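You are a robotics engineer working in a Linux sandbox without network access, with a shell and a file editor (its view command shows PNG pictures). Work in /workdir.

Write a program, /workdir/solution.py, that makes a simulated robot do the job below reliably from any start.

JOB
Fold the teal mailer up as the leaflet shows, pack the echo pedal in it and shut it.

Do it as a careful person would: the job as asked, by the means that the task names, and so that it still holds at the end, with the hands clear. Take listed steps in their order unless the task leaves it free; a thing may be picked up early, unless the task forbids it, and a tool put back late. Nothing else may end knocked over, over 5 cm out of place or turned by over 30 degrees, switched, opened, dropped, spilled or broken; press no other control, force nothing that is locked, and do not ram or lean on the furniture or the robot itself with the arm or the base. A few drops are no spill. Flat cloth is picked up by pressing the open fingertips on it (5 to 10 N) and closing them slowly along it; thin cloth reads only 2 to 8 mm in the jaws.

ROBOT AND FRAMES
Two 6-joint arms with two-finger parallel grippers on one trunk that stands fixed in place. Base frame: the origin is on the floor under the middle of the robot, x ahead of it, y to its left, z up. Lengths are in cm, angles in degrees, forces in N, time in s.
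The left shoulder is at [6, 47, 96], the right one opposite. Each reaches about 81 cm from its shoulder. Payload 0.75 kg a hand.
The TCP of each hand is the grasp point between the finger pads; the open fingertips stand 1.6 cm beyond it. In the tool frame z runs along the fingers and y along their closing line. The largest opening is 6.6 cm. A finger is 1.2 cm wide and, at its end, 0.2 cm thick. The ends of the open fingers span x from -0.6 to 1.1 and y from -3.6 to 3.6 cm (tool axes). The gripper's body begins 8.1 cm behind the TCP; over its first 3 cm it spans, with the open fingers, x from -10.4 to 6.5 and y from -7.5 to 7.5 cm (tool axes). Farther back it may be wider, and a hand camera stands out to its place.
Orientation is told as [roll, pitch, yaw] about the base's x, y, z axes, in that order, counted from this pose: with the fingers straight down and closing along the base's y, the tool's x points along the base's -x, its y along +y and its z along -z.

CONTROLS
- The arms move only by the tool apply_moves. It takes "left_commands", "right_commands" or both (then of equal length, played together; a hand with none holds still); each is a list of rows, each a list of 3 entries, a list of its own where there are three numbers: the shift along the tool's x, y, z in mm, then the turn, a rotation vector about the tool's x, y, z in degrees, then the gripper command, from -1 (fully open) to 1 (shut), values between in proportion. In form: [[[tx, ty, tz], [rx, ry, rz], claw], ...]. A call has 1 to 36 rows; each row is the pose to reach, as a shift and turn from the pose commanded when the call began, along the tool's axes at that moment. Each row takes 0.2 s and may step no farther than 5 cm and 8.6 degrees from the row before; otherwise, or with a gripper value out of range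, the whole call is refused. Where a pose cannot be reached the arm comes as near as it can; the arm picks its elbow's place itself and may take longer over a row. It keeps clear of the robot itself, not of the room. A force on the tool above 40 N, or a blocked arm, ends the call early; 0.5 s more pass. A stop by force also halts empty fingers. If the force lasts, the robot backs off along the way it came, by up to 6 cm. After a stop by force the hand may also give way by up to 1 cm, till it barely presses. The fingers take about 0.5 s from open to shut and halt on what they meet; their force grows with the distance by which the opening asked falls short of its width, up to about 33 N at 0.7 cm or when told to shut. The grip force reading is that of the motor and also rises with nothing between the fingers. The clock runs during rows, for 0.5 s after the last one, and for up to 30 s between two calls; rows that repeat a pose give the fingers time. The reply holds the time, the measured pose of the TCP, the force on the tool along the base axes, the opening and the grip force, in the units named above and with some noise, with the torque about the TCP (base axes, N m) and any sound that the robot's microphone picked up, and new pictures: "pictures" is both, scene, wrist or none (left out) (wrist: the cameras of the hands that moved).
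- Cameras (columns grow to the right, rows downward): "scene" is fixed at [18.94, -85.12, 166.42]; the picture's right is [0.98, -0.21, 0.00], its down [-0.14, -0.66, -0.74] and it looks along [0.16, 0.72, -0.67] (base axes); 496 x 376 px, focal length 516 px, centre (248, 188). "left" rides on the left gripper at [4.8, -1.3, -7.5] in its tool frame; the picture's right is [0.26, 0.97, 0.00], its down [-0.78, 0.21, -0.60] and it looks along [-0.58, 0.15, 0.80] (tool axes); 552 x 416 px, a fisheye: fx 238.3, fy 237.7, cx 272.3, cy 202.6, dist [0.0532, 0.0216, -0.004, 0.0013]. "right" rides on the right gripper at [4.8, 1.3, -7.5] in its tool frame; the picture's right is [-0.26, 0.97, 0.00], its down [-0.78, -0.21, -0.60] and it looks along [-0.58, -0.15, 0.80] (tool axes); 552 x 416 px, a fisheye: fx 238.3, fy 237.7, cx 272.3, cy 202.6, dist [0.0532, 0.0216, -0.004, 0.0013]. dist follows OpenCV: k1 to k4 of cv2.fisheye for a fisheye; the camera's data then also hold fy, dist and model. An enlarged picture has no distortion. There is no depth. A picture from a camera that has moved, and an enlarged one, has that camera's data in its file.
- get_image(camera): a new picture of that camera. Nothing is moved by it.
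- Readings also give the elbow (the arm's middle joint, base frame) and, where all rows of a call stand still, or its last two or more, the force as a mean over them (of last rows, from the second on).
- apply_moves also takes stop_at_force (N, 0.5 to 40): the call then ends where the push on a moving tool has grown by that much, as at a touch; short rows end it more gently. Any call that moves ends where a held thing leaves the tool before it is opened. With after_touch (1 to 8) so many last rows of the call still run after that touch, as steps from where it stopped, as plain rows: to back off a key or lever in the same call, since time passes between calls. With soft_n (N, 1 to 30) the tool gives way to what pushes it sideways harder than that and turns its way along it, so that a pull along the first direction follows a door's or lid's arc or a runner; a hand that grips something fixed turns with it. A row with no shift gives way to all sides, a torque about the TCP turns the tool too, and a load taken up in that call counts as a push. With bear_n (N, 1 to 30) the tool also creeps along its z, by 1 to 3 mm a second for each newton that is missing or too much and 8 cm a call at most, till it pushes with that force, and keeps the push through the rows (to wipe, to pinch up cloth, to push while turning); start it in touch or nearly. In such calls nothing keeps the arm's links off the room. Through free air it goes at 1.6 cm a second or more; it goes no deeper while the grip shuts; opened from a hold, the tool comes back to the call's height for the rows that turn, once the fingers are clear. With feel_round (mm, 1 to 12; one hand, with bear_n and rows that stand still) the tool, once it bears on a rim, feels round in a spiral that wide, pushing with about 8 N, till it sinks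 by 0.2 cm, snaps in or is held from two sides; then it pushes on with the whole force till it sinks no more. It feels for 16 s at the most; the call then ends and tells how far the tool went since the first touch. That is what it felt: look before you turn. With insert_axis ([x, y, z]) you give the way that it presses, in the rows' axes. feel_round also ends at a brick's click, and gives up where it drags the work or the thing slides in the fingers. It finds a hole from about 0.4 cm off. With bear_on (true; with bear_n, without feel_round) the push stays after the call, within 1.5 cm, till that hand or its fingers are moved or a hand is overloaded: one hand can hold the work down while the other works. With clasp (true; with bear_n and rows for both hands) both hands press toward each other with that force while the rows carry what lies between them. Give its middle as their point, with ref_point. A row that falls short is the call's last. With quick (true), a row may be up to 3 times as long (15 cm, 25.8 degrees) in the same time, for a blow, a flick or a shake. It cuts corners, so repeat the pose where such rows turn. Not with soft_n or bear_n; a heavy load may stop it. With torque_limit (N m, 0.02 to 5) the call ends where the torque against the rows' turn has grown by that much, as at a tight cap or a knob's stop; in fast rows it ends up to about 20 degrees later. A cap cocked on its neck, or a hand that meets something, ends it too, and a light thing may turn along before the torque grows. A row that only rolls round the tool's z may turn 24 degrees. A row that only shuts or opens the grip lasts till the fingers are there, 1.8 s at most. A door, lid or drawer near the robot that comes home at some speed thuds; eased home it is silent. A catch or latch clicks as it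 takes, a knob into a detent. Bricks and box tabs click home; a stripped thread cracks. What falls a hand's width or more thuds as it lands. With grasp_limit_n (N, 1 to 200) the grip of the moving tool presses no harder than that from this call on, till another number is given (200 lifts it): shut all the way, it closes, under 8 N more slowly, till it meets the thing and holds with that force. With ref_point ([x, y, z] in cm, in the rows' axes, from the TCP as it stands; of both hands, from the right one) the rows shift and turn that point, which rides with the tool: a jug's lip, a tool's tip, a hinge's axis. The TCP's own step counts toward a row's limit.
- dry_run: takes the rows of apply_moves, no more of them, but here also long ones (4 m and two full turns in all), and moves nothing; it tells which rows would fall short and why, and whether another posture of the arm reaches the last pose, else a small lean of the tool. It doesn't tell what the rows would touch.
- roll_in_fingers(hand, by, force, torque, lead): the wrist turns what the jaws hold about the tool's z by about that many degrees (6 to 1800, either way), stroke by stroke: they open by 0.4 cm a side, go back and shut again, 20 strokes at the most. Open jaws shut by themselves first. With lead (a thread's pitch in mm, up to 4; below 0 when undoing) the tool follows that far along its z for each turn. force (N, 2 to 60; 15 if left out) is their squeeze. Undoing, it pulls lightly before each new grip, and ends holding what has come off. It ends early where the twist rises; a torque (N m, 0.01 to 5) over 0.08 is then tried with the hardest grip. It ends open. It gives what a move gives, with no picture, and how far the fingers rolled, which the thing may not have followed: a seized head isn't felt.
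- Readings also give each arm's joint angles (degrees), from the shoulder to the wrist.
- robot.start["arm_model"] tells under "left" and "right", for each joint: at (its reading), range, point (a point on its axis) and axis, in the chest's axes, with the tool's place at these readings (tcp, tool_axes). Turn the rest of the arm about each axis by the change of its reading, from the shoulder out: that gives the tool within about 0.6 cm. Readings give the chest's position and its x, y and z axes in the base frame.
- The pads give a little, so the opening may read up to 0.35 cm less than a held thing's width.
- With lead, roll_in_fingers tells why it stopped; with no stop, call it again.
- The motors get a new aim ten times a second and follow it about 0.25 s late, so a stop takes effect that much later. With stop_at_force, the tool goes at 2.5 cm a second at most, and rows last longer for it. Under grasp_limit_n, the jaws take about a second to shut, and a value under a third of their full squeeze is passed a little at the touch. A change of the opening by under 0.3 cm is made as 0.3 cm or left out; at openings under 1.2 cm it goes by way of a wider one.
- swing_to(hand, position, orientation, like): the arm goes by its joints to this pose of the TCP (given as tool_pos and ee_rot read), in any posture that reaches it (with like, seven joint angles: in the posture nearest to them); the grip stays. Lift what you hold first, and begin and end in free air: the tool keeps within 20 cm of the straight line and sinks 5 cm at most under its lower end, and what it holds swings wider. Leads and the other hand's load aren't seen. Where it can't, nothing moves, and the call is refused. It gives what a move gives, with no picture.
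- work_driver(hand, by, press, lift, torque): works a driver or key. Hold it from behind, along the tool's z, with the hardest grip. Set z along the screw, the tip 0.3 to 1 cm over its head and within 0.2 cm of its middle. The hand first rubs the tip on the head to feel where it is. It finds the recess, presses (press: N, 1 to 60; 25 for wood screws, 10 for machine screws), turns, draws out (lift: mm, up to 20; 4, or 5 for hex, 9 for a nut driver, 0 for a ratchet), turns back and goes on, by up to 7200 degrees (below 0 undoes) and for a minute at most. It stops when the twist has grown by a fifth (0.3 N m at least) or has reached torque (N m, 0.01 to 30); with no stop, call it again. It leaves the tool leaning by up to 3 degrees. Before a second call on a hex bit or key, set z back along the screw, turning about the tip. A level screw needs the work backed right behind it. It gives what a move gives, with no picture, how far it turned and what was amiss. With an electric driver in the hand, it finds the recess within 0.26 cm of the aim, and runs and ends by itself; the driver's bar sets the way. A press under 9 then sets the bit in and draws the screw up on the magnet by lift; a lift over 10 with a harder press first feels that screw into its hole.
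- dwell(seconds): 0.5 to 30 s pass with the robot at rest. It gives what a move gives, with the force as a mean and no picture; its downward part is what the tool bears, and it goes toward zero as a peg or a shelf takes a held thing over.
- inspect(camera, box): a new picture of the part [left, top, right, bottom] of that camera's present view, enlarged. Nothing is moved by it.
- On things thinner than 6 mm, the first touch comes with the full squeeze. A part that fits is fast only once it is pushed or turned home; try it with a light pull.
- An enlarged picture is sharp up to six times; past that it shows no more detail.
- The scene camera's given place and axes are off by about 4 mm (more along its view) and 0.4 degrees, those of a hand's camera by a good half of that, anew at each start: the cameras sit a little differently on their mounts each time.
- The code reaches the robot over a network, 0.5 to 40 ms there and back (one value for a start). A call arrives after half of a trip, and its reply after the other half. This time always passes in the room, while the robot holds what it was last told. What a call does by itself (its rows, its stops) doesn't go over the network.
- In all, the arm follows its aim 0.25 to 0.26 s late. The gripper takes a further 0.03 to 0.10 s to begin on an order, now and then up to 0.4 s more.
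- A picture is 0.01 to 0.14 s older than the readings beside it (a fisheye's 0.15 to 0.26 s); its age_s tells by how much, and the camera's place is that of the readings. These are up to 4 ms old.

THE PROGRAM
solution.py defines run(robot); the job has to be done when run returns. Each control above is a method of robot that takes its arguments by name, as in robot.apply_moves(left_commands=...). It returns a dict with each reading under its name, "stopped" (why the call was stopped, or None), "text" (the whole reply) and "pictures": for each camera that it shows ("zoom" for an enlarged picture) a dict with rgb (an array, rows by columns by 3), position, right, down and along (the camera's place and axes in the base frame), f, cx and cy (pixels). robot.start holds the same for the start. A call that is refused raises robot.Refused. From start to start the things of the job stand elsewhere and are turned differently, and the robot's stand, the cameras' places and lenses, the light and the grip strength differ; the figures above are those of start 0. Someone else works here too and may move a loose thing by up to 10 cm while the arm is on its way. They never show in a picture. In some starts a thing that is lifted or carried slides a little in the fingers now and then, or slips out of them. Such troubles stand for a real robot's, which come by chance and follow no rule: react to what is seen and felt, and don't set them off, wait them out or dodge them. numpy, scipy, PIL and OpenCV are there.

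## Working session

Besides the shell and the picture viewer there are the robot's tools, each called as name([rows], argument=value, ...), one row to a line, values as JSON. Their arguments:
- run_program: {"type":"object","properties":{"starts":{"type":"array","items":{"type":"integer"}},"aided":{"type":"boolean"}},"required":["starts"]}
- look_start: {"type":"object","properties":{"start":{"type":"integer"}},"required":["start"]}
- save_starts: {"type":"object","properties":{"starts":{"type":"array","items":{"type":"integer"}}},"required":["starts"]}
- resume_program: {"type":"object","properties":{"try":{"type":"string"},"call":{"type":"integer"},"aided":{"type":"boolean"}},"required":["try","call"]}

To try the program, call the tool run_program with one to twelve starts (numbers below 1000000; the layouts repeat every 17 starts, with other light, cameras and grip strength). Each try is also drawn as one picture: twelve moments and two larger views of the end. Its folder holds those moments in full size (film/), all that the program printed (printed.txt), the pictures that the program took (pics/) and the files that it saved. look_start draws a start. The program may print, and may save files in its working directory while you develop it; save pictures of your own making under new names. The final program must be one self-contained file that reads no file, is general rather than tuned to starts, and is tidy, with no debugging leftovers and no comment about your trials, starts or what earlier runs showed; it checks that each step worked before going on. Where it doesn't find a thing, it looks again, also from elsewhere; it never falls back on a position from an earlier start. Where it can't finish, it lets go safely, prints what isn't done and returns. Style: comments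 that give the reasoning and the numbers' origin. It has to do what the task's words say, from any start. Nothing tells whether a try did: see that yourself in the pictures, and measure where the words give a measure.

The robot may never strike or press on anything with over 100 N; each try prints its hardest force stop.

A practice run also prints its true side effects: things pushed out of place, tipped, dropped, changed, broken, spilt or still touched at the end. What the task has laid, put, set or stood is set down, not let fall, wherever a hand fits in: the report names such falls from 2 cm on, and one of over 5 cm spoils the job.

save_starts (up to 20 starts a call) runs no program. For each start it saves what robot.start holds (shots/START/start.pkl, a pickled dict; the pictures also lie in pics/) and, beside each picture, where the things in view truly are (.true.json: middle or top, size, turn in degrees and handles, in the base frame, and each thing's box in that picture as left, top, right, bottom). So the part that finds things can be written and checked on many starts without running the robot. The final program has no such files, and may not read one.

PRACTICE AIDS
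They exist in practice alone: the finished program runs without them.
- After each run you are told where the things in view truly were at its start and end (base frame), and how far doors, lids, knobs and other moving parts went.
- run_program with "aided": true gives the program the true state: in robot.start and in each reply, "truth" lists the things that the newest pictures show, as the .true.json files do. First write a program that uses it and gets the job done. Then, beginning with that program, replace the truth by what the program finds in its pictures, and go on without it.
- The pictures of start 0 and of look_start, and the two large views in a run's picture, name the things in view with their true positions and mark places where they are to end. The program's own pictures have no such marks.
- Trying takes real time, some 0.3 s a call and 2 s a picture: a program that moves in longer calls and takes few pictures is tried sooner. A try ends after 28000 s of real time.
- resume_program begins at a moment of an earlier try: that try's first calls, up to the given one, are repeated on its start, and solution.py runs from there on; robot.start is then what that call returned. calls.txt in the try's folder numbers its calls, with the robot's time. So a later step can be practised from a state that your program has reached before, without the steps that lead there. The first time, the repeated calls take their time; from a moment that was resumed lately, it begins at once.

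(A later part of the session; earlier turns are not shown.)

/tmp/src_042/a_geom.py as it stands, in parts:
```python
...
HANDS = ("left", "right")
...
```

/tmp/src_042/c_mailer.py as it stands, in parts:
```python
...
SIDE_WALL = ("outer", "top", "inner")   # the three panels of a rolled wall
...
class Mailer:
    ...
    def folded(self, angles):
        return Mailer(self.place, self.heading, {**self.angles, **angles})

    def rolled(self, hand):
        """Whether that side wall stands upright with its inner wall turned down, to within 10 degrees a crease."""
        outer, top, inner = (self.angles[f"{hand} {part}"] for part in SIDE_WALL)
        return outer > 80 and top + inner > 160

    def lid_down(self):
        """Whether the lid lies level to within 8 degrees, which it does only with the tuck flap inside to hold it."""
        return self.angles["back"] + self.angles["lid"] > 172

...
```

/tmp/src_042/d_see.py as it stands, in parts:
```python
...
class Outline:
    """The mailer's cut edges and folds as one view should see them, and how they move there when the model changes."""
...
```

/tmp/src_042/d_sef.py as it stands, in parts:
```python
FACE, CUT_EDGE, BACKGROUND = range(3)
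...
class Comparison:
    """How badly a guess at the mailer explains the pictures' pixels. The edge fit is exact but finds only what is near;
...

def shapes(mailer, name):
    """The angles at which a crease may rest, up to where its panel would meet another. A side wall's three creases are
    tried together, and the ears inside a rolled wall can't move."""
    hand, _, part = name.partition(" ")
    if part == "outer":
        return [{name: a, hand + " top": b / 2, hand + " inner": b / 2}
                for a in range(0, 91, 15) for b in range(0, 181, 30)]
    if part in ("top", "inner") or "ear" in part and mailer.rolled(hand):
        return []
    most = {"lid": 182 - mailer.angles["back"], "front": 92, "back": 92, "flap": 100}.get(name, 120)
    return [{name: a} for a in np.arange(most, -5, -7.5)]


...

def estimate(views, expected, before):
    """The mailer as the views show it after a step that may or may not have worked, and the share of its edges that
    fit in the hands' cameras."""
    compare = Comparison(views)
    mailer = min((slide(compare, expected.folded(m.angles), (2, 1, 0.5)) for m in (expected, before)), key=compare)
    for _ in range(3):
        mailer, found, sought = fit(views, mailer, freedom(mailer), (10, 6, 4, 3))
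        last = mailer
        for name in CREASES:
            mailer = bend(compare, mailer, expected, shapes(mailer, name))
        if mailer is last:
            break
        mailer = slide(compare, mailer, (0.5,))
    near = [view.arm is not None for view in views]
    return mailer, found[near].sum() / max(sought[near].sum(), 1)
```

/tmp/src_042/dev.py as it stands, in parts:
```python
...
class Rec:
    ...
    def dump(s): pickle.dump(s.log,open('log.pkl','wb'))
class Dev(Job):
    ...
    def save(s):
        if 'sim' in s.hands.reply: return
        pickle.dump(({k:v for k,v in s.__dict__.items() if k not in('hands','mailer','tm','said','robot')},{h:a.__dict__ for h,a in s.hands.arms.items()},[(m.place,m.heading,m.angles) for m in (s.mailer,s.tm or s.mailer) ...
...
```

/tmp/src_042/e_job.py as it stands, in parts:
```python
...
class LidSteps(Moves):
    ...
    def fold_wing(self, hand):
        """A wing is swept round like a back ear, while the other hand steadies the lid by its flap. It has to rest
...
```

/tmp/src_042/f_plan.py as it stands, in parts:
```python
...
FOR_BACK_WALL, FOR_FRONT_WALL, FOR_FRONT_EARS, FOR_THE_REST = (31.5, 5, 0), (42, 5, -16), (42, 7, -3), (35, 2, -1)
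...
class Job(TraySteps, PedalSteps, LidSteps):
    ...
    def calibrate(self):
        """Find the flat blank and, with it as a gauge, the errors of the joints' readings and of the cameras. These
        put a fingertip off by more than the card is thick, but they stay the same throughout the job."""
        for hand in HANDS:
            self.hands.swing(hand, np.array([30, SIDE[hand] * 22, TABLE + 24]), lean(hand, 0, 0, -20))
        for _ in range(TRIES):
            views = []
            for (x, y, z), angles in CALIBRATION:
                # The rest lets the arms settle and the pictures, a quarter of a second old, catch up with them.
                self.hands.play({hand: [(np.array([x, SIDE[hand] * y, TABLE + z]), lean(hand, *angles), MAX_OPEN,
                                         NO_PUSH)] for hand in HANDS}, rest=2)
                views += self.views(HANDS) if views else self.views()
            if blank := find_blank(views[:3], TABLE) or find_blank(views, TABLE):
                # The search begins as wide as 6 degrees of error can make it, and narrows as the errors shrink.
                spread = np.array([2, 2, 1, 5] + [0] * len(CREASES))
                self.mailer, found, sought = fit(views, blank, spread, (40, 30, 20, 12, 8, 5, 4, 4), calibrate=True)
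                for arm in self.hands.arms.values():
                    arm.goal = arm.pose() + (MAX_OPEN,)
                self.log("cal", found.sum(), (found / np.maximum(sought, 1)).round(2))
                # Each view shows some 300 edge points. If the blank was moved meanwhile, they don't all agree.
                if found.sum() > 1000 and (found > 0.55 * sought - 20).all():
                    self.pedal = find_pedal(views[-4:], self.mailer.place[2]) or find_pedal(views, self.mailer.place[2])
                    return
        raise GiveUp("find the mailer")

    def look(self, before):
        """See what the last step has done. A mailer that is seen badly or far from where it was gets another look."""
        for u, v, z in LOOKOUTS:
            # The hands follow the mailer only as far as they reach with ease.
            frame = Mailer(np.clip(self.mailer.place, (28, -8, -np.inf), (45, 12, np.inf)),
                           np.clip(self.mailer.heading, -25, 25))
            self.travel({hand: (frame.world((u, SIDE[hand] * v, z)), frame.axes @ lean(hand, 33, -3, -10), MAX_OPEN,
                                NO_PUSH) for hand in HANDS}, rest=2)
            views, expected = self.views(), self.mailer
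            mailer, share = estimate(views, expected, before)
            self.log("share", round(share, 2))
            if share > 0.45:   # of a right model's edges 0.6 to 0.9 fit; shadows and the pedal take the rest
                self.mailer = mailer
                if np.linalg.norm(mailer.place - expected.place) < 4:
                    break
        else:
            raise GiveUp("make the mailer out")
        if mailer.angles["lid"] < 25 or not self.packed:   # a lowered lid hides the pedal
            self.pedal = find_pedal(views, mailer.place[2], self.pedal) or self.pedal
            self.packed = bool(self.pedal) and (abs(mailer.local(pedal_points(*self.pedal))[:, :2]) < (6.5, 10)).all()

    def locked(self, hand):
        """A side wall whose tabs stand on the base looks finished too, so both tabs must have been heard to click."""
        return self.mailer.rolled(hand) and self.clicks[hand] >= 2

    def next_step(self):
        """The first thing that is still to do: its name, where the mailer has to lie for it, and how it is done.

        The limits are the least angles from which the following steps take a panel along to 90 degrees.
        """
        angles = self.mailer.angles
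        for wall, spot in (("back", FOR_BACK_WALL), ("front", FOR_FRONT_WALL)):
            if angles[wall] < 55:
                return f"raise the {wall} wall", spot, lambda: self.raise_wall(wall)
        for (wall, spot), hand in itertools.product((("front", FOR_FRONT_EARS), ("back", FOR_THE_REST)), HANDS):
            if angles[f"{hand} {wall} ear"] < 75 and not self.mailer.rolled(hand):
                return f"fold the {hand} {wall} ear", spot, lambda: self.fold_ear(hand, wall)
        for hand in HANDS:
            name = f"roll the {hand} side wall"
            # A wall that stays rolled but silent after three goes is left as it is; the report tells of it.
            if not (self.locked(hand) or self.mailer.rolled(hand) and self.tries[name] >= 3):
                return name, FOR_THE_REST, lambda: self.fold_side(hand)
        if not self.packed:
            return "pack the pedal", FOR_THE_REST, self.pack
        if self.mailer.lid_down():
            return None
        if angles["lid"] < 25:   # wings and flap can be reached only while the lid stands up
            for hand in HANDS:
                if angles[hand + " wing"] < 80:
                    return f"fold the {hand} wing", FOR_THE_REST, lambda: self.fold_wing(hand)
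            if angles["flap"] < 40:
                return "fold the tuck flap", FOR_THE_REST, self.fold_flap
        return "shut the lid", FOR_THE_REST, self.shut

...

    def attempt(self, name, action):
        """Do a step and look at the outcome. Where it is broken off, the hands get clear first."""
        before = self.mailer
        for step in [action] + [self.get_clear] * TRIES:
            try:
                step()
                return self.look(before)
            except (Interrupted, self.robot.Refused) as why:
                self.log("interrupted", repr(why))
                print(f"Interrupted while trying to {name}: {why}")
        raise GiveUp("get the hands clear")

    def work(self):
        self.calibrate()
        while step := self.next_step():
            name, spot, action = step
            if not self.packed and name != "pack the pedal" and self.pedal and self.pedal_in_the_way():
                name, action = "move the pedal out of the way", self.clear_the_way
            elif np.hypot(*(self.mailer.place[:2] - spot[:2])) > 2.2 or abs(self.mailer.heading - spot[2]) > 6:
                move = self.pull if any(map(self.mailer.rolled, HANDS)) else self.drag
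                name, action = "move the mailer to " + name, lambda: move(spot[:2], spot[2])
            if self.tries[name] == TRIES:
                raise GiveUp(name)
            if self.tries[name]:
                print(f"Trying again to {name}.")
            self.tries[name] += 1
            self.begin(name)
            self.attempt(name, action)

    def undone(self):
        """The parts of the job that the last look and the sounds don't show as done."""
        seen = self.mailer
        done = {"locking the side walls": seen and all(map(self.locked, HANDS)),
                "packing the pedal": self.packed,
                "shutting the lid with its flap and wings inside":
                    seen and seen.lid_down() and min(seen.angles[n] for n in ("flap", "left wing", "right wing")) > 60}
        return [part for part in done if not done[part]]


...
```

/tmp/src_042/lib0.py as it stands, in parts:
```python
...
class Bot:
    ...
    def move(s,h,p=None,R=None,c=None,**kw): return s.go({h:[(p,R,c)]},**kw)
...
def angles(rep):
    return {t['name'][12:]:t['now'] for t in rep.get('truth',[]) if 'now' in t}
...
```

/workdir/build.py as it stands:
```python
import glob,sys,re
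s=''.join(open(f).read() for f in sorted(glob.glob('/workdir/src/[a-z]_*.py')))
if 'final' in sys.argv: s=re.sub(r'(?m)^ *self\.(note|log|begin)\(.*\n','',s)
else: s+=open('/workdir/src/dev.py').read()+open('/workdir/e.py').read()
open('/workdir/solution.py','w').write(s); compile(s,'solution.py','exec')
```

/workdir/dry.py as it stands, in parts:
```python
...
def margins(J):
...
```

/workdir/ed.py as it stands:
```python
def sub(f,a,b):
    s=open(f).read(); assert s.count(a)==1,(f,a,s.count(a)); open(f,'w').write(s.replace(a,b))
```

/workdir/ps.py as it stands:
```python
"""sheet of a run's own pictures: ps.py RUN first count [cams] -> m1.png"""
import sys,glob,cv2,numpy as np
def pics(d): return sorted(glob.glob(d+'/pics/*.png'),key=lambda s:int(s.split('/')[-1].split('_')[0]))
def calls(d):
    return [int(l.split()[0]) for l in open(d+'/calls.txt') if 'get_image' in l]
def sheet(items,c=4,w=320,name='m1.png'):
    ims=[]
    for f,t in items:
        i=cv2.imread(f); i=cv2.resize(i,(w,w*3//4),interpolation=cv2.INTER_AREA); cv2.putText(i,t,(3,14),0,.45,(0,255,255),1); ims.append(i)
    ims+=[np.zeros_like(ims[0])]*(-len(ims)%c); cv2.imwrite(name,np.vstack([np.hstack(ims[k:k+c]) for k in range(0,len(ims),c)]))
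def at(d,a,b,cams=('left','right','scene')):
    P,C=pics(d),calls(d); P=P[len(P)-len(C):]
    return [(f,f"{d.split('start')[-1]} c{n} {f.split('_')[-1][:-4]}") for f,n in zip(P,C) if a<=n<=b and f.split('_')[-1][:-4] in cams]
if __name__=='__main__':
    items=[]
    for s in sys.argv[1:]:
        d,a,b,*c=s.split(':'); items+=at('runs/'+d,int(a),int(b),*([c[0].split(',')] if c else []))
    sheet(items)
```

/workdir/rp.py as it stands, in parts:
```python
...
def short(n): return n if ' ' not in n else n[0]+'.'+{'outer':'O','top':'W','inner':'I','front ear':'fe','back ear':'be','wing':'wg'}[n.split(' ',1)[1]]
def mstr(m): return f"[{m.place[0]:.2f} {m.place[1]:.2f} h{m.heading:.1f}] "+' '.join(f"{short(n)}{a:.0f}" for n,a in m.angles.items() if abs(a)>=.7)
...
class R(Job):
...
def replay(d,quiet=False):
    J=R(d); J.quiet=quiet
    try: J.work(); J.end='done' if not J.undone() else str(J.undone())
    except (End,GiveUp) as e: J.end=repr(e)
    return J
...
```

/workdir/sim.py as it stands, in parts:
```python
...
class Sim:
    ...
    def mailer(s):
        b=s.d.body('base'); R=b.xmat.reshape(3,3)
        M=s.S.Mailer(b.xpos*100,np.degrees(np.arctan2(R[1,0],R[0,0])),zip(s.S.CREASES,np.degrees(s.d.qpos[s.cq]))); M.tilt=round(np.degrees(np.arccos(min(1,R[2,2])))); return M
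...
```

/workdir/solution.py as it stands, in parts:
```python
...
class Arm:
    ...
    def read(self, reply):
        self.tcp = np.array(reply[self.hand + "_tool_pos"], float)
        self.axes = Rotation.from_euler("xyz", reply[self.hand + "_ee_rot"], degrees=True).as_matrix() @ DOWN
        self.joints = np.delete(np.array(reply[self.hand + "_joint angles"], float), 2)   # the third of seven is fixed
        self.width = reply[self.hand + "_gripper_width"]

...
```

```bash
cd /workdir; cat > t27.py <<'EOF'
from rp import *
J=R('runs/043_start12000'); J.quiet=True
class Stop(Exception): pass
ob=J.begin
def b(n):
    if J.looks and J.looks[-1][0]=='shut the lid': raise Stop
    ob(n)
J.begin=b
try: J.work()
except Stop: pass
n,e,bf,m,V,sh=J.looks[-1]; C=Comparison(V); good=m.folded({'right top':89,'right inner':89})
print(mstr(m),C(m),C(good))
for v in V: c=Comparison([v]); print(c(m)*(c.kind==FACE).sum(),c(good)*(c.kind==FACE).sum(),(c.kind==FACE).sum())
ims=[]
for v in V:
    o=Outline(v,good); c=o.pixels[o.seen].mean(0).astype(int); r=105 if v.arm else 52
    im=v.rgb.astype(np.uint8); k=im.copy(); k[v.card]=(0,160,160); k[v.line]=(255,255,0); k[v.bare&~v.line]=(200,120,60)
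    for x,mm in ((im,m),(k,None)):
        s=420/(2*r); x=cv2.resize(cv2.copyMakeBorder(x,120,120,120,120,0)[c[1]+120-r:c[1]+120+r,c[0]+120-r:c[0]+120+r],(420,420),interpolation=cv2.INTER_NEAREST)
        if mm:
            oo=Outline(v,mm)
            for p in oo.pixels[oo.seen]: cv2.circle(x,tuple(((p-c+r+.5)*s).astype(int).tolist()),1,(255,0,0),-1)
        ims.append(x)
Image.fromarray(np.vstack([np.hstack(ims[0::2]),np.hstack(ims[1::2])])).save('m2.png')
EOF
python3 t27.py; cat runs/043_start13800/printed.txt; grep -n "" runs/043_start13800/calls.txt | sed -n 40,100p | cut -d: -f2 | tr '\n' ';'
```

```text
Trying again to roll the right side wall.
[34.65 2.00 h-4.9] front88 back92 lid92 flap85 l.O89 l.W87 l.I87 l.fe84 l.be84 l.wg88 r.O90 r.W47 r.I40 r.fe83 r.be86 r.wg90 0.5641446193675935 0.5706953485277192
455.84524841144497 464.40260725914356 837
362.5961377107006 368.11111580341685 703
193.63406102331714 191.3137321961677 254
Interrupted while trying to raise the back wall: stopped in row 5 (left hand): the force on the tool passed its limit at 40 N (the readings are from after the stop); the commanded pose is now the measured one
Trying again to raise the back wall.
The pedal is packed and the mailer is shut.
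40 46.6 s get_image;41 46.6 s get_image;42 46.7 s get_image;43 48.3 s apply_moves;44 50.1 s apply_moves;45 52.6 s apply_moves;46 54.0 s apply_moves;47 55.5 s apply_moves;48 56.7 s apply_moves;49 59.5 s apply_moves;50 60.2 s swing_to;51 60.9 s swing_to;52 63.7 s apply_moves;53 63.7 s get_image;54 63.8 s get_image;55 63.9 s get_image;56 67.3 s apply_moves;57 69.9 s apply_moves;58 69.9 s get_image;59 70.0 s get_image;60 70.0 s get_image;61 71.7 s apply_moves;62 73.4 s apply_moves;63 76.0 s apply_moves;64 77.3 s apply_moves;65 78.9 s apply_moves;66 80.8 s apply_moves;67 83.0 s apply_moves;68 84.9 s apply_moves;69 86.2 s apply_moves;70 92.0 s apply_moves;71 93.6 s apply_moves;72 97.1 s apply_moves;73 99.7 s apply_moves;74 102.2 s apply_moves;75 109.6 s apply_moves;76 116.1 s dwell;77 119.5 s apply_moves;78 122.1 s apply_moves;79 126.3 s apply_moves;80 128.2 s apply_moves;81 128.3 s get_image;82 128.3 s get_image;83 128.4 s get_image;84 132.6 s apply_moves;85 132.6 s get_image;86 132.7 s get_image;87 132.8 s get_image;88 134.6 s apply_moves;89 135.8 s apply_moves;90 140.3 s apply_moves;91 142.3 s apply_moves;92 144.2 s apply_moves;93 146.1 s apply_moves;94 146.1 s get_image;95 146.2 s get_image;96 146.2 s get_image;97 149.6 s apply_moves;98 151.3 s apply_moves;99 151.4 s get_image;100 151.4 s get_image;
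```

View /workdir/m2.png

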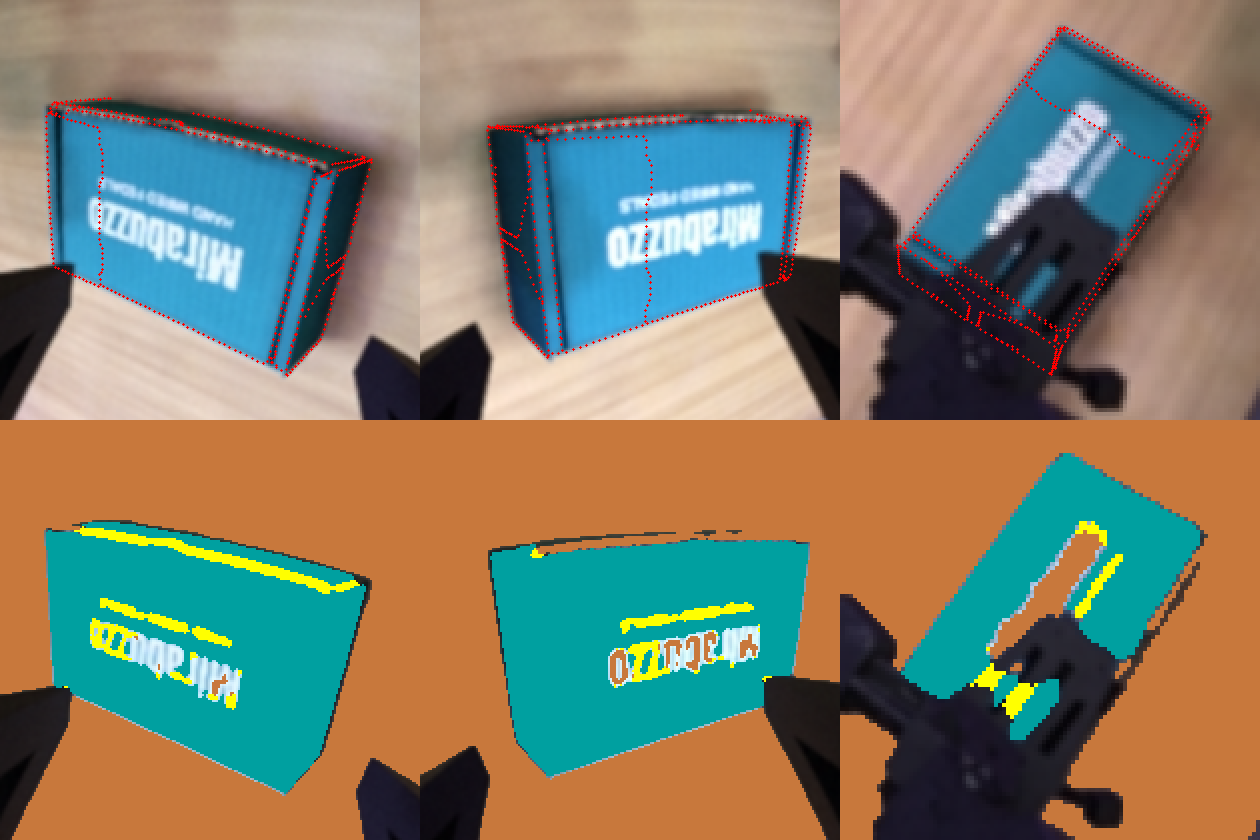

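```bash
cd /workdir; cat ed.py; cat > /tmp/p1.py <<'EOF'
import sys; sys.path.insert(0,'/workdir')
from ed import sub
sub('src/c_mailer.py','''    def lid_down(self):
''','''    def lid_up(self):
        """Whether the lid is still in line with the back wall. Once lowered it rests at 50 degrees or more."""
        return self.angles["lid"] < 25

    def lid_down(self):
''')
sub('src/d_sef.py','''    tried together, and the ears inside a rolled wall can't move."""
    hand, _, part = name.partition(" ")
    if part == "outer":
        return [{name: a, hand + " top": b / 2, hand + " inner": b / 2}
                for a in range(0, 91, 15) for b in range(0, 181, 30)]
    if part in ("top", "inner") or "ear" in part and mailer.rolled(hand):
        return []
''','''    tried together. The ears inside a rolled wall can't move, nor can that wall under a lowered lid."""
    hand, _, part = name.partition(" ")
    if part == "outer" and (mailer.lid_up() or not mailer.rolled(hand)):
        return [{name: a, hand + " top": b / 2, hand + " inner": b / 2}
                for a in range(0, 91, 15) for b in range(0, 181, 30)]
    if part in SIDE_WALL or "ear" in part and mailer.rolled(hand):
        return []
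''')
sub('src/f_plan.py','''        if mailer.angles["lid"] < 25 or not self.packed:''','''        if mailer.lid_up() or not self.packed:''')
sub('src/f_plan.py','''        angles = self.mailer.angles
        for wall, spot in (("back"''','''        angles = self.mailer.angles
        if self.packed and not self.mailer.lid_up():
            # A lowered lid is in the way of all other steps and of a hold on the box, so it is shut where that lies.
            return None if self.mailer.lid_down() else ("shut the lid", None, self.shut)
        for wall, spot in (("back"''')
sub('src/f_plan.py','''        if self.mailer.lid_down():
            return None
        if angles["lid"] < 25:   # wings and flap can be reached only while the lid stands up
            for hand in HANDS:
                if angles[hand + " wing"] < 80:
                    return f"fold the {hand} wing", FOR_THE_REST, lambda: self.fold_wing(hand)
            if angles["flap"] < 40:
                return "fold the tuck flap", FOR_THE_REST, self.fold_flap
''','''        for hand in HANDS:
            if angles[hand + " wing"] < 80:
                return f"fold the {hand} wing", FOR_THE_REST, lambda: self.fold_wing(hand)
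        if angles["flap"] < 40:
            return "fold the tuck flap", FOR_THE_REST, self.fold_flap
''')
sub('src/f_plan.py','''    def attempt(self, name, action):''','''    def lies_at(self, x, y, heading):
        return np.hypot(*(self.mailer.place[:2] - (x, y))) <= 2.2 and abs(self.mailer.heading - heading) <= 6

    def attempt(self, name, action):''')
sub('src/f_plan.py','''            elif np.hypot(*(self.mailer.place[:2] - spot[:2])) > 2.2 or abs(self.mailer.heading - spot[2]) > 6:
''','''            elif spot and not self.lies_at(*spot):
''')
EOF
python3 /tmp/p1.py
cat > t28.py <<'EOF'
"""margins of the looks in recorded unaided runs"""
from rp import *
import io,contextlib
for d in sys.argv[1:]:
    with contextlib.redirect_stdout(io.StringIO()): J=replay(d,True)
    tag=d.split('start')[-1]
    if not J.looks or J.looks[-1][0]!='shut the lid': print(tag,'diverged',J.end[:40],J.looks[-1][0] if J.looks else None,flush=True); continue
    n,e,bf,m,V,sh=J.looks[-1]; C=Comparison(V); c0=C(m)
    alt={k:C(m.folded({'lid':k-m.angles['back']}))-c0 for k in (170,160,145)}
    wg=[min(C(m.folded({w:a})) for a in (0,15,30,45,52))-c0 for w in ('left wing','right wing','flap')]
    # margin of 'side not rolled' in the looks with the lid up
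    mm=[]
    for n2,e2,b2,m2,V2,s2 in J.looks[:-1]:
        if any(map(m2.rolled,HANDS)):
            C2=Comparison(V2); mm.append(min(C2(m2.folded(o)) for h in HANDS if m2.rolled(h) for o in shapes(m2,h+' outer') if not m2.folded(o).rolled(h))-C2(m2))
    print(tag,J.end[:30],f"sh{sh} c{c0:.2f} b+l{m.angles['back']+m.angles['lid']:.0f}",' '.join(f"{short(k)}{m.angles[k]:.0f}" for k in ('front','flap','left wing','right wing')),'| lid',*[f'{v:.3f}' for v in alt.values()],'| wg',*[f'{v:.3f}' for v in wg],'| side',f'{min(mm):.3f}',flush=True)
    pickle.dump(([(x.place,x.heading,x.angles) for x in (e,bf,m)],V),open(f'/tmp/last_{tag}.pkl','wb'))
EOF
export OMP_NUM_THREADS=1 OPENBLAS_NUM_THREADS=1; (python3 t28.py runs/042_* > /tmp/a.txt 2>&1 &  python3 t28.py runs/043_* > /tmp/b.txt 2>&1; wait); cat /tmp/a.txt /tmp/b.txt
```

```text
def sub(f,a,b):
    s=open(f).read(); assert s.count(a)==1,(f,a,s.count(a)); open(f,'w').write(s.replace(a,b))
10200 done sh0.71 c0.56 b+l183 front89 flap91 l.wg89 r.wg86 | lid 0.061 0.092 0.088 | wg 0.009 0.011 0.115 | side -0.002
10320 done sh0.71 c0.55 b+l182 front87 flap87 l.wg75 r.wg88 | lid 0.078 0.104 0.082 | wg 0.009 0.011 0.103 | side -0.003
10440 done sh0.66 c0.56 b+l182 front89 flap100 l.wg80 r.wg90 | lid 0.019 0.072 0.050 | wg 0.010 0.009 0.119 | side -0.002
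10560 done sh0.65 c0.54 b+l182 front88 flap91 l.wg90 r.wg84 | lid 0.077 0.095 0.067 | wg 0.015 0.012 0.108 | side -0.002
10680 done sh0.69 c0.56 b+l182 front89 flap98 l.wg85 r.wg85 | lid 0.030 0.076 0.055 | wg 0.009 0.011 0.122 | side -0.002
10800 done sh0.7 c0.59 b+l183 front88 flap86 l.wg88 r.wg88 | lid 0.062 0.096 0.083 | wg 0.008 0.008 0.090 | side -0.003
10920 done sh0.65 c0.57 b+l182 front88 flap93 l.wg82 r.wg85 | lid 0.065 0.088 0.087 | wg 0.010 0.011 0.125 | side -0.001
11040 done sh0.69 c0.55 b+l182 front89 flap93 l.wg85 r.wg81 | lid 0.066 0.089 0.079 | wg 0.008 0.009 0.109 | side -0.002
11160 done sh0.7 c0.53 b+l183 front87 flap93 l.wg99 r.wg81 | lid 0.071 0.099 0.066 | wg 0.009 0.012 0.126 | side -0.003
11280 done sh0.67 c0.56 b+l182 front89 flap91 l.wg83 r.wg80 | lid 0.057 0.087 0.084 | wg 0.010 0.008 0.105 | side -0.003
11400 done sh0.69 c0.57 b+l182 front89 flap96 l.wg85 r.wg90 | lid 0.048 0.084 0.063 | wg 0.009 0.009 0.123 | side -0.002
11520 done sh0.69 c0.61 b+l183 front88 flap95 l.wg82 r.wg82 | lid 0.074 0.097 0.070 | wg 0.008 0.011 0.119 | side -0.003
11640 done sh0.69 c0.59 b+l182 front89 flap96 l.wg88 r.wg89 | lid 0.045 0.082 0.061 | wg 0.007 0.010 0.115 | side -0.002
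11760 done sh0.72 c0.55 b+l183 front88 flap92 l.wg80 r.wg81 | lid 0.072 0.096 0.081 | wg 0.008 0.008 0.126 | side -0.002
11880 done sh0.68 c0.56 b+l182 front89 flap93 l.wg85 r.wg91 | lid 0.060 0.090 0.077 | wg 0.010 0.009 0.110 | side -0.003
12000 done sh0.64 c0.56 b+l182 front88 flap90 l.wg81 r.wg90 | lid 0.069 0.091 0.062 | wg 0.009 0.010 0.112 | side -0.001
12120 done sh0.72 c0.51 b+l182 front87 flap92 l.wg87 r.wg85 | lid 0.063 0.094 0.096 | wg 0.013 0.014 0.121 | side -0.002
13680 done sh0.61 c0.56 b+l182 front89 flap86 l.wg80 r.wg84 | lid 0.063 0.098 0.088 | wg 0.011 0.012 0.104 | side -0.002
13800 done sh0.7 c0.55 b+l182 front88 flap99 l.wg81 r.wg81 | lid 0.037 0.082 0.074 | wg 0.009 0.009 0.122 | side -0.003
13920 done sh0.67 c0.56 b+l182 front89 flap87 l.wg79 r.wg87 | lid 0.071 0.092 0.084 | wg 0.008 0.009 0.102 | side -0.003
14040 done sh0.68 c0.60 b+l182 front88 flap88 l.wg84 r.wg86 | lid 0.074 0.099 0.077 | wg 0.009 0.010 0.105 | side -0.002
14160 done sh0.72 c0.59 b+l183 front88 flap96 l.wg78 r.wg85 | lid 0.049 0.074 0.042 | wg 0.007 0.009 0.098 | side -0.001
523411 done sh0.71 c0.59 b+l182 front89 flap93 l.wg87 r.wg84 | lid 0.063 0.086 0.067 | wg 0.008 0.009 0.109 | side -0.002
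777001 done sh0.71 c0.58 b+l183 front89 flap91 l.wg87 r.wg86 | lid 0.051 0.072 0.062 | wg 0.007 0.008 0.095 | side -0.001
```

```bash
cd /workdir; cat > /tmp/p2.py <<'EOF'
import sys; sys.path.insert(0,'/workdir')
from ed import sub
sub('src/d_sef.py','''def shapes(mailer, name):
    """The angles at which a crease may rest, up to where its panel would meet another. A side wall's three creases are
    tried together. The ears inside a rolled wall can't move, nor can that wall under a lowered lid."""
    hand, _, part = name.partition(" ")
    if part == "outer" and (mailer.lid_up() or not mailer.rolled(hand)):
        return [{name: a, hand + " top": b / 2, hand + " inner": b / 2}
                for a in range(0, 91, 15) for b in range(0, 181, 30)]
    if part in SIDE_WALL or "ear" in part and mailer.rolled(hand):
''','''def shapes(mailer, name, clicked):
    """The angles at which a crease may rest, up to where its panel would meet another. A side wall's three creases are
    tried together, and the ears inside a rolled wall can't move. clicked names the sides whose tabs have gone home."""
    hand, _, part = name.partition(" ")
    if part == "outer":
        # Such a wall either stays as it is or, if its tabs come out, springs wide open, to about 50 degrees.
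        most = 60 if hand in clicked and mailer.rolled(hand) else 90
        return [{name: a, hand + " top": b / 2, hand + " inner": b / 2}
                for a in range(0, most + 1, 15) for b in range(0, 181, 30)]
    if part in SIDE_WALL or "ear" in part and mailer.rolled(hand):
''')
sub('src/d_sef.py','def estimate(views, expected, before):','def estimate(views, expected, before, clicked):')
sub('src/d_sef.py','shapes(mailer, name))','shapes(mailer, name, clicked))')
sub('src/f_plan.py','estimate(views, expected, before)','estimate(views, expected, before, self.clicked())')
sub('src/f_plan.py','''    def locked(self, hand):
        """A side wall whose tabs stand on the base looks finished too, so both tabs must have been heard to click."""
        return self.mailer.rolled(hand) and self.clicks[hand] >= 2
''','''    def clicked(self):
        """The sides whose two tabs were both heard to go home."""
        return [hand for hand in HANDS if self.clicks[hand] >= 2]

    def locked(self, hand):
        """A side wall whose tabs stand on the base looks finished too, so the sound has to bear the pictures out."""
        return self.mailer.rolled(hand) and hand in self.clicked()
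''')
sub('t28.py',"shapes(m2,h+' outer')","shapes(m2,h+' outer',HANDS)")
sub('t28.py',"for n2,e2,b2,m2,V2,s2 in J.looks[:-1]:","for n2,e2,b2,m2,V2,s2 in J.looks:")
sub('t28.py',"""f'{min(mm):.3f}',flush=True)""","""f'{min(mm):.3f}','|',*[f"{short(k)}{min(l[3].angles[k] for l in J.looks if l[3].angles[k]>lo):.0f}" for k,lo in (('front',30),('back',30),('left front ear',40),('left back ear',40),('right front ear',40),('right back ear',40),('left outer',60),('right outer',60),('flap',25))],*[f"{min(l[3].angles[h+' top']+l[3].angles[h+' inner'] for l in J.looks if l[3].rolled(h)):.0f}" for h in HANDS],flush=True)""")
sub('t28.py',""",' '.join(f"{short(k)}{m.angles[k]:.0f}" for k in ('front','flap','left wing','right wing')),'| lid',*[f'{v:.3f}' for v in alt.values()],'| wg',*[f'{v:.3f}' for v in wg]""","")
EOF
python3 /tmp/p2.py; export OMP_NUM_THREADS=1 OPENBLAS_NUM_THREADS=1; (python3 t28.py runs/042_* > /tmp/a.txt 2>&1 &  python3 t28.py runs/043_* > /tmp/b.txt 2>&1; wait); cat /tmp/a.txt /tmp/b.txt; python3 ps.py 043_start13800:40:60:left,scene
```

```text
10200 done sh0.71 c0.56 b+l183 | side 0.020 | front72 back72 l.fe84 l.be85 r.fe83 r.be83 l.O89 r.O89 flap54 180 180
10320 done sh0.71 c0.55 b+l182 | side 0.022 | front74 back68 l.fe83 l.be83 r.fe83 r.be89 l.O89 r.O89 flap56 176 176
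10440 done sh0.66 c0.56 b+l182 | side 0.025 | front78 back69 l.fe83 l.be84 r.fe83 r.be84 l.O89 r.O89 flap54 179 178
10560 done sh0.65 c0.54 b+l182 | side 0.026 | front75 back71 l.fe85 l.be83 r.fe87 r.be83 l.O89 r.O89 flap51 180 180
10680 done sh0.69 c0.56 b+l182 | side 0.022 | front76 back69 l.fe83 l.be84 r.fe83 r.be83 l.O89 r.O89 flap53 180 179
10800 done sh0.7 c0.59 b+l183 | side 0.022 | front76 back70 l.fe83 l.be84 r.fe83 r.be84 l.O89 r.O89 flap56 178 179
10920 done sh0.65 c0.57 b+l182 | side 0.020 | front77 back70 l.fe84 l.be84 r.fe83 r.be83 l.O89 r.O89 flap55 180 178
11040 done sh0.69 c0.55 b+l182 | side 0.019 | front77 back70 l.fe82 l.be83 r.fe84 r.be83 l.O89 r.O89 flap52 181 175
11160 done sh0.7 c0.53 b+l183 | side 0.022 | front74 back70 l.fe83 l.be84 r.fe88 r.be84 l.O89 r.O89 flap56 176 180
11280 done sh0.67 c0.56 b+l182 | side 0.022 | front75 back69 l.fe84 l.be88 r.fe83 r.be83 l.O89 r.O89 flap55 180 178
11400 done sh0.69 c0.57 b+l182 | side 0.024 | front76 back70 l.fe84 l.be88 r.fe83 r.be88 l.O89 r.O89 flap51 180 175
11520 done sh0.69 c0.61 b+l183 | side 0.024 | front75 back69 l.fe82 l.be83 r.fe81 r.be87 l.O89 r.O89 flap54 179 178
11640 done sh0.69 c0.59 b+l182 | side 0.025 | front76 back69 l.fe83 l.be83 r.fe90 r.be88 l.O89 r.O89 flap51 179 179
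11760 done sh0.72 c0.55 b+l183 | side 0.021 | front73 back70 l.fe84 l.be87 r.fe82 r.be82 l.O89 r.O89 flap54 178 179
11880 done sh0.68 c0.56 b+l182 | side 0.022 | front74 back72 l.fe84 l.be84 r.fe83 r.be83 l.O89 r.O89 flap55 180 179
12000 done sh0.64 c0.56 b+l182 | side 0.020 | front74 back71 l.fe83 l.be83 r.fe83 r.be83 l.O89 r.O89 flap54 174 179
12120 done sh0.72 c0.51 b+l182 | side 0.026 | front76 back70 l.fe83 l.be87 r.fe83 r.be84 l.O89 r.O89 flap55 177 179
13680 done sh0.61 c0.56 b+l182 | side 0.023 | front76 back69 l.fe83 l.be87 r.fe83 r.be84 l.O89 r.O89 flap54 176 179
13800 done sh0.7 c0.55 b+l182 | side 0.024 | front75 back69 l.fe83 l.be83 r.fe84 r.be89 l.O89 r.O89 flap54 181 175
13920 done sh0.67 c0.56 b+l182 | side 0.024 | front78 back70 l.fe82 l.be83 r.fe82 r.be87 l.O89 r.O89 flap52 175 178
14040 done sh0.68 c0.60 b+l182 | side 0.022 | front76 back70 l.fe83 l.be84 r.fe84 r.be84 l.O89 r.O89 flap53 176 179
14160 done sh0.72 c0.59 b+l183 | side 0.021 | front76 back70 l.fe82 l.be82 r.fe84 r.be85 l.O88 r.O89 flap54 176 175
523411 done sh0.71 c0.59 b+l182 | side 0.022 | front72 back69 l.fe83 l.be83 r.fe84 r.be83 l.O89 r.O89 flap51 180 176
777001 done sh0.71 c0.58 b+l183 | side 0.022 | front77 back70 l.fe82 l.be83 r.fe83 r.be88 l.O89 r.O89 flap54 180 176
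```

View /workdir/m1.png

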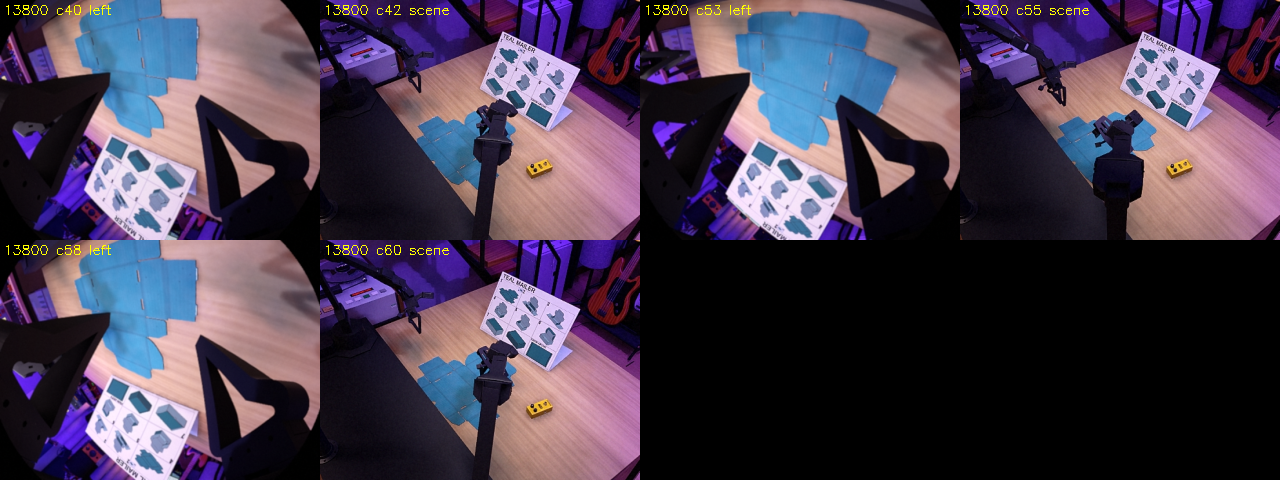

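```bash
cd /workdir; python3 build.py final; python3 - <<'EOF'
import ast,re
s=open('solution.py').read(); ast.parse(s)
print(len(s.splitlines()),'lines; longest',max(map(len,s.splitlines())))
print([l for l in s.splitlines() if re.search(r'self\.(log|note|begin)\(|open\(|pickle|truth|\brun [0-9]|trial|debug',l)])
EOF
python3 -m pyflakes solution.py 2>&1 | head; diff /tmp/final_042.py solution.py; cat src/d_seg.py
cp solution.py /tmp/final_044.py; rm -rf /tmp/src_044; cp -r src /tmp/src_044
python3 -c "
for n in (20000+37*i for i in range(24)): print(n,n%17,end='; ')"
```

```text
1598 lines; longest 121
[]
python3.13: No module named pyflakes
403a404,407
>     def lid_up(self):
>         """Whether the lid is still in line with the back wall. Once lowered it rests at 50 degrees or more."""
>         return self.angles["lid"] < 25
> 
755c759
< def shapes(mailer, name):
---
> def shapes(mailer, name, clicked):
757c761
<     tried together, and the ears inside a rolled wall can't move."""
---
>     tried together, and the ears inside a rolled wall can't move. clicked names the sides whose tabs have gone home."""
759a764,765
>         # Such a wall either stays as it is or, if its tabs come out, springs wide open, to about 50 degrees.
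>         most = 60 if hand in clicked and mailer.rolled(hand) else 90
761,762c767,768
<                 for a in range(0, 91, 15) for b in range(0, 181, 30)]
<     if part in ("top", "inner") or "ear" in part and mailer.rolled(hand):
---
>                 for a in range(0, most + 1, 15) for b in range(0, 181, 30)]
>     if part in SIDE_WALL or "ear" in part and mailer.rolled(hand):
779c785
< def estimate(views, expected, before):
---
> def estimate(views, expected, before, clicked):
788c794
<             mailer = bend(compare, mailer, expected, shapes(mailer, name))
---
>             mailer = bend(compare, mailer, expected, shapes(mailer, name, clicked))
1482c1488
<             mailer, share = estimate(views, expected, before)
---
>             mailer, share = estimate(views, expected, before, self.clicked())
1489c1495
<         if mailer.angles["lid"] < 25 or not self.packed:   # a lowered lid hides the pedal
---
>         if mailer.lid_up() or not self.packed:   # a lowered lid hides the pedal
1492a1499,1502
>     def clicked(self):
>         """The sides whose two tabs were both heard to go home."""
>         return [hand for hand in HANDS if self.clicks[hand] >= 2]
> 
1494,1495c1504,1505
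<         """A side wall whose tabs stand on the base looks finished too, so both tabs must have been heard to click."""
<         return self.mailer.rolled(hand) and self.clicks[hand] >= 2
---
>         """A side wall whose tabs stand on the base looks finished too, so the sound has to bear the pictures out."""
>         return self.mailer.rolled(hand) and hand in self.clicked()
1502a1513,1515
>         if self.packed and not self.mailer.lid_up():
>             # A lowered lid is in the way of all other steps and of a hold on the box, so it is shut where that lies.
>             return None if self.mailer.lid_down() else ("shut the lid", None, self.shut)
1516,1523c1529,1533
<         if self.mailer.lid_down():
<             return None
<         if angles["lid"] < 25:   # wings and flap can be reached only while the lid stands up
<             for hand in HANDS:
<                 if angles[hand + " wing"] < 80:
<                     return f"fold the {hand} wing", FOR_THE_REST, lambda: self.fold_wing(hand)
<             if angles["flap"] < 40:
<                 return "fold the tuck flap", FOR_THE_REST, self.fold_flap
---
>         for hand in HANDS:
>             if angles[hand + " wing"] < 80:
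>                 return f"fold the {hand} wing", FOR_THE_REST, lambda: self.fold_wing(hand)
>         if angles["flap"] < 40:
>             return "fold the tuck flap", FOR_THE_REST, self.fold_flap
1536a1547,1549
>     def lies_at(self, x, y, heading):
>         return np.hypot(*(self.mailer.place[:2] - (x, y))) <= 2.2 and abs(self.mailer.heading - heading) <= 6
> 
1554c1567
<             elif np.hypot(*(self.mailer.place[:2] - spot[:2])) > 2.2 or abs(self.mailer.heading - spot[2]) > 6:
---
>             elif spot and not self.lies_at(*spot):


# ----------------------------------------------------------------------------- seeing the pedal

PEDAL = np.array([3.8, 9.2, 3.0])   # its yellow body, measured on the pictures; the knobs stand 1.3 cm higher


def pedal_points(place, heading):
    """Points along the long edges of the pedal's body."""
    shares = np.array(list(itertools.product((-0.5, 0.5), np.linspace(-0.5, 0.5, 5), (0, 1))))
    return place + shares * PEDAL @ rot((0, 0, heading)).T


def yellow_pixels(view, height):
    """The yellow pixels, where their rays meet the pedal's middle height, and each one's size there. Left out are those
    beyond the arms' reach and those seen at under 20 degrees to the table, whose place is too uncertain."""
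    pixels = np.argwhere(cv2.morphologyEx(view.yellow.astype(np.uint8), cv2.MORPH_OPEN, np.ones((3, 3))))[:, ::-1]
    rays = view.rays(pixels)
    distance = (height + PEDAL[2] / 2 - view.place[2]) / np.minimum(rays[:, 2], -0.01)
    places = view.place + distance[:, None] * rays
    keep = (abs(places[:, :2] - (50, 0)) < (30, 45)).all(1) & (rays[:, 2] < -0.35)
    return pixels[keep], places[keep], distance[keep] / view.lens["f"]


def find_pedal(views, height, known=None):
    """The pedal's place and heading, or None: its body is fitted round the yellow, as far as that reaches all round.

    A partly hidden pedal fits in many ways, so its known place is kept as long as no yellow lies 1 cm beyond that.
    """
    ways = np.array([cos(np.arange(0, 360, 15)), sin(np.arange(0, 360, 15))])
    seen = [yellow_pixels(view, height) for view in views]
    places = np.vstack([places for _, places, _ in seen])
    if not len(places):
        return None
    middle, reaches = np.median(places, 0), []
    for view, (pixels, places, size) in zip(views, seen):
        near = np.linalg.norm(places - middle, axis=1) < 10   # about the pedal's length
        if (size[near] ** 2).sum() > 8:   # under a quarter of its top tells too little of where the rest is
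            reaches.append((view, (pixels[near] @ ways).max(0), size[near].mean()))
    if not reaches:
        return None

    def misfit(state):
        points = pedal_points((*state[:2], height), state[2])
        over = np.concatenate([((view.project(points) @ ways).max(0) - reach) * size for view, reach, size in reaches])
        # The body may well reach beyond the yellow, where something hides it; the yellow can't reach beyond the body.
        return np.where(over > 0, 0.5 * np.tanh(over / 0.5), over)
    if known and misfit((*known[0][:2], known[1])).min() > -1.0:
        return known
    best = min((least_squares(misfit, (*middle[:2], heading), x_scale=(1, 1, 10)) for heading in range(0, 180, 30)),
               key=lambda result: result.cost)
    return np.array([*best.x[:2], height]), best.x[2]
20000 8; 20037 11; 20074 14; 20111 0; 20148 3; 20185 6; 20222 9; 20259 12; 20296 15; 20333 1; 20370 4; 20407 7; 20444 10; 20481 13; 20518 16; 20555 2; 20592 5; 20629 8; 20666 11; 20703 14; 20740 0; 20777 3; 20814 6; 20851 9; 
```

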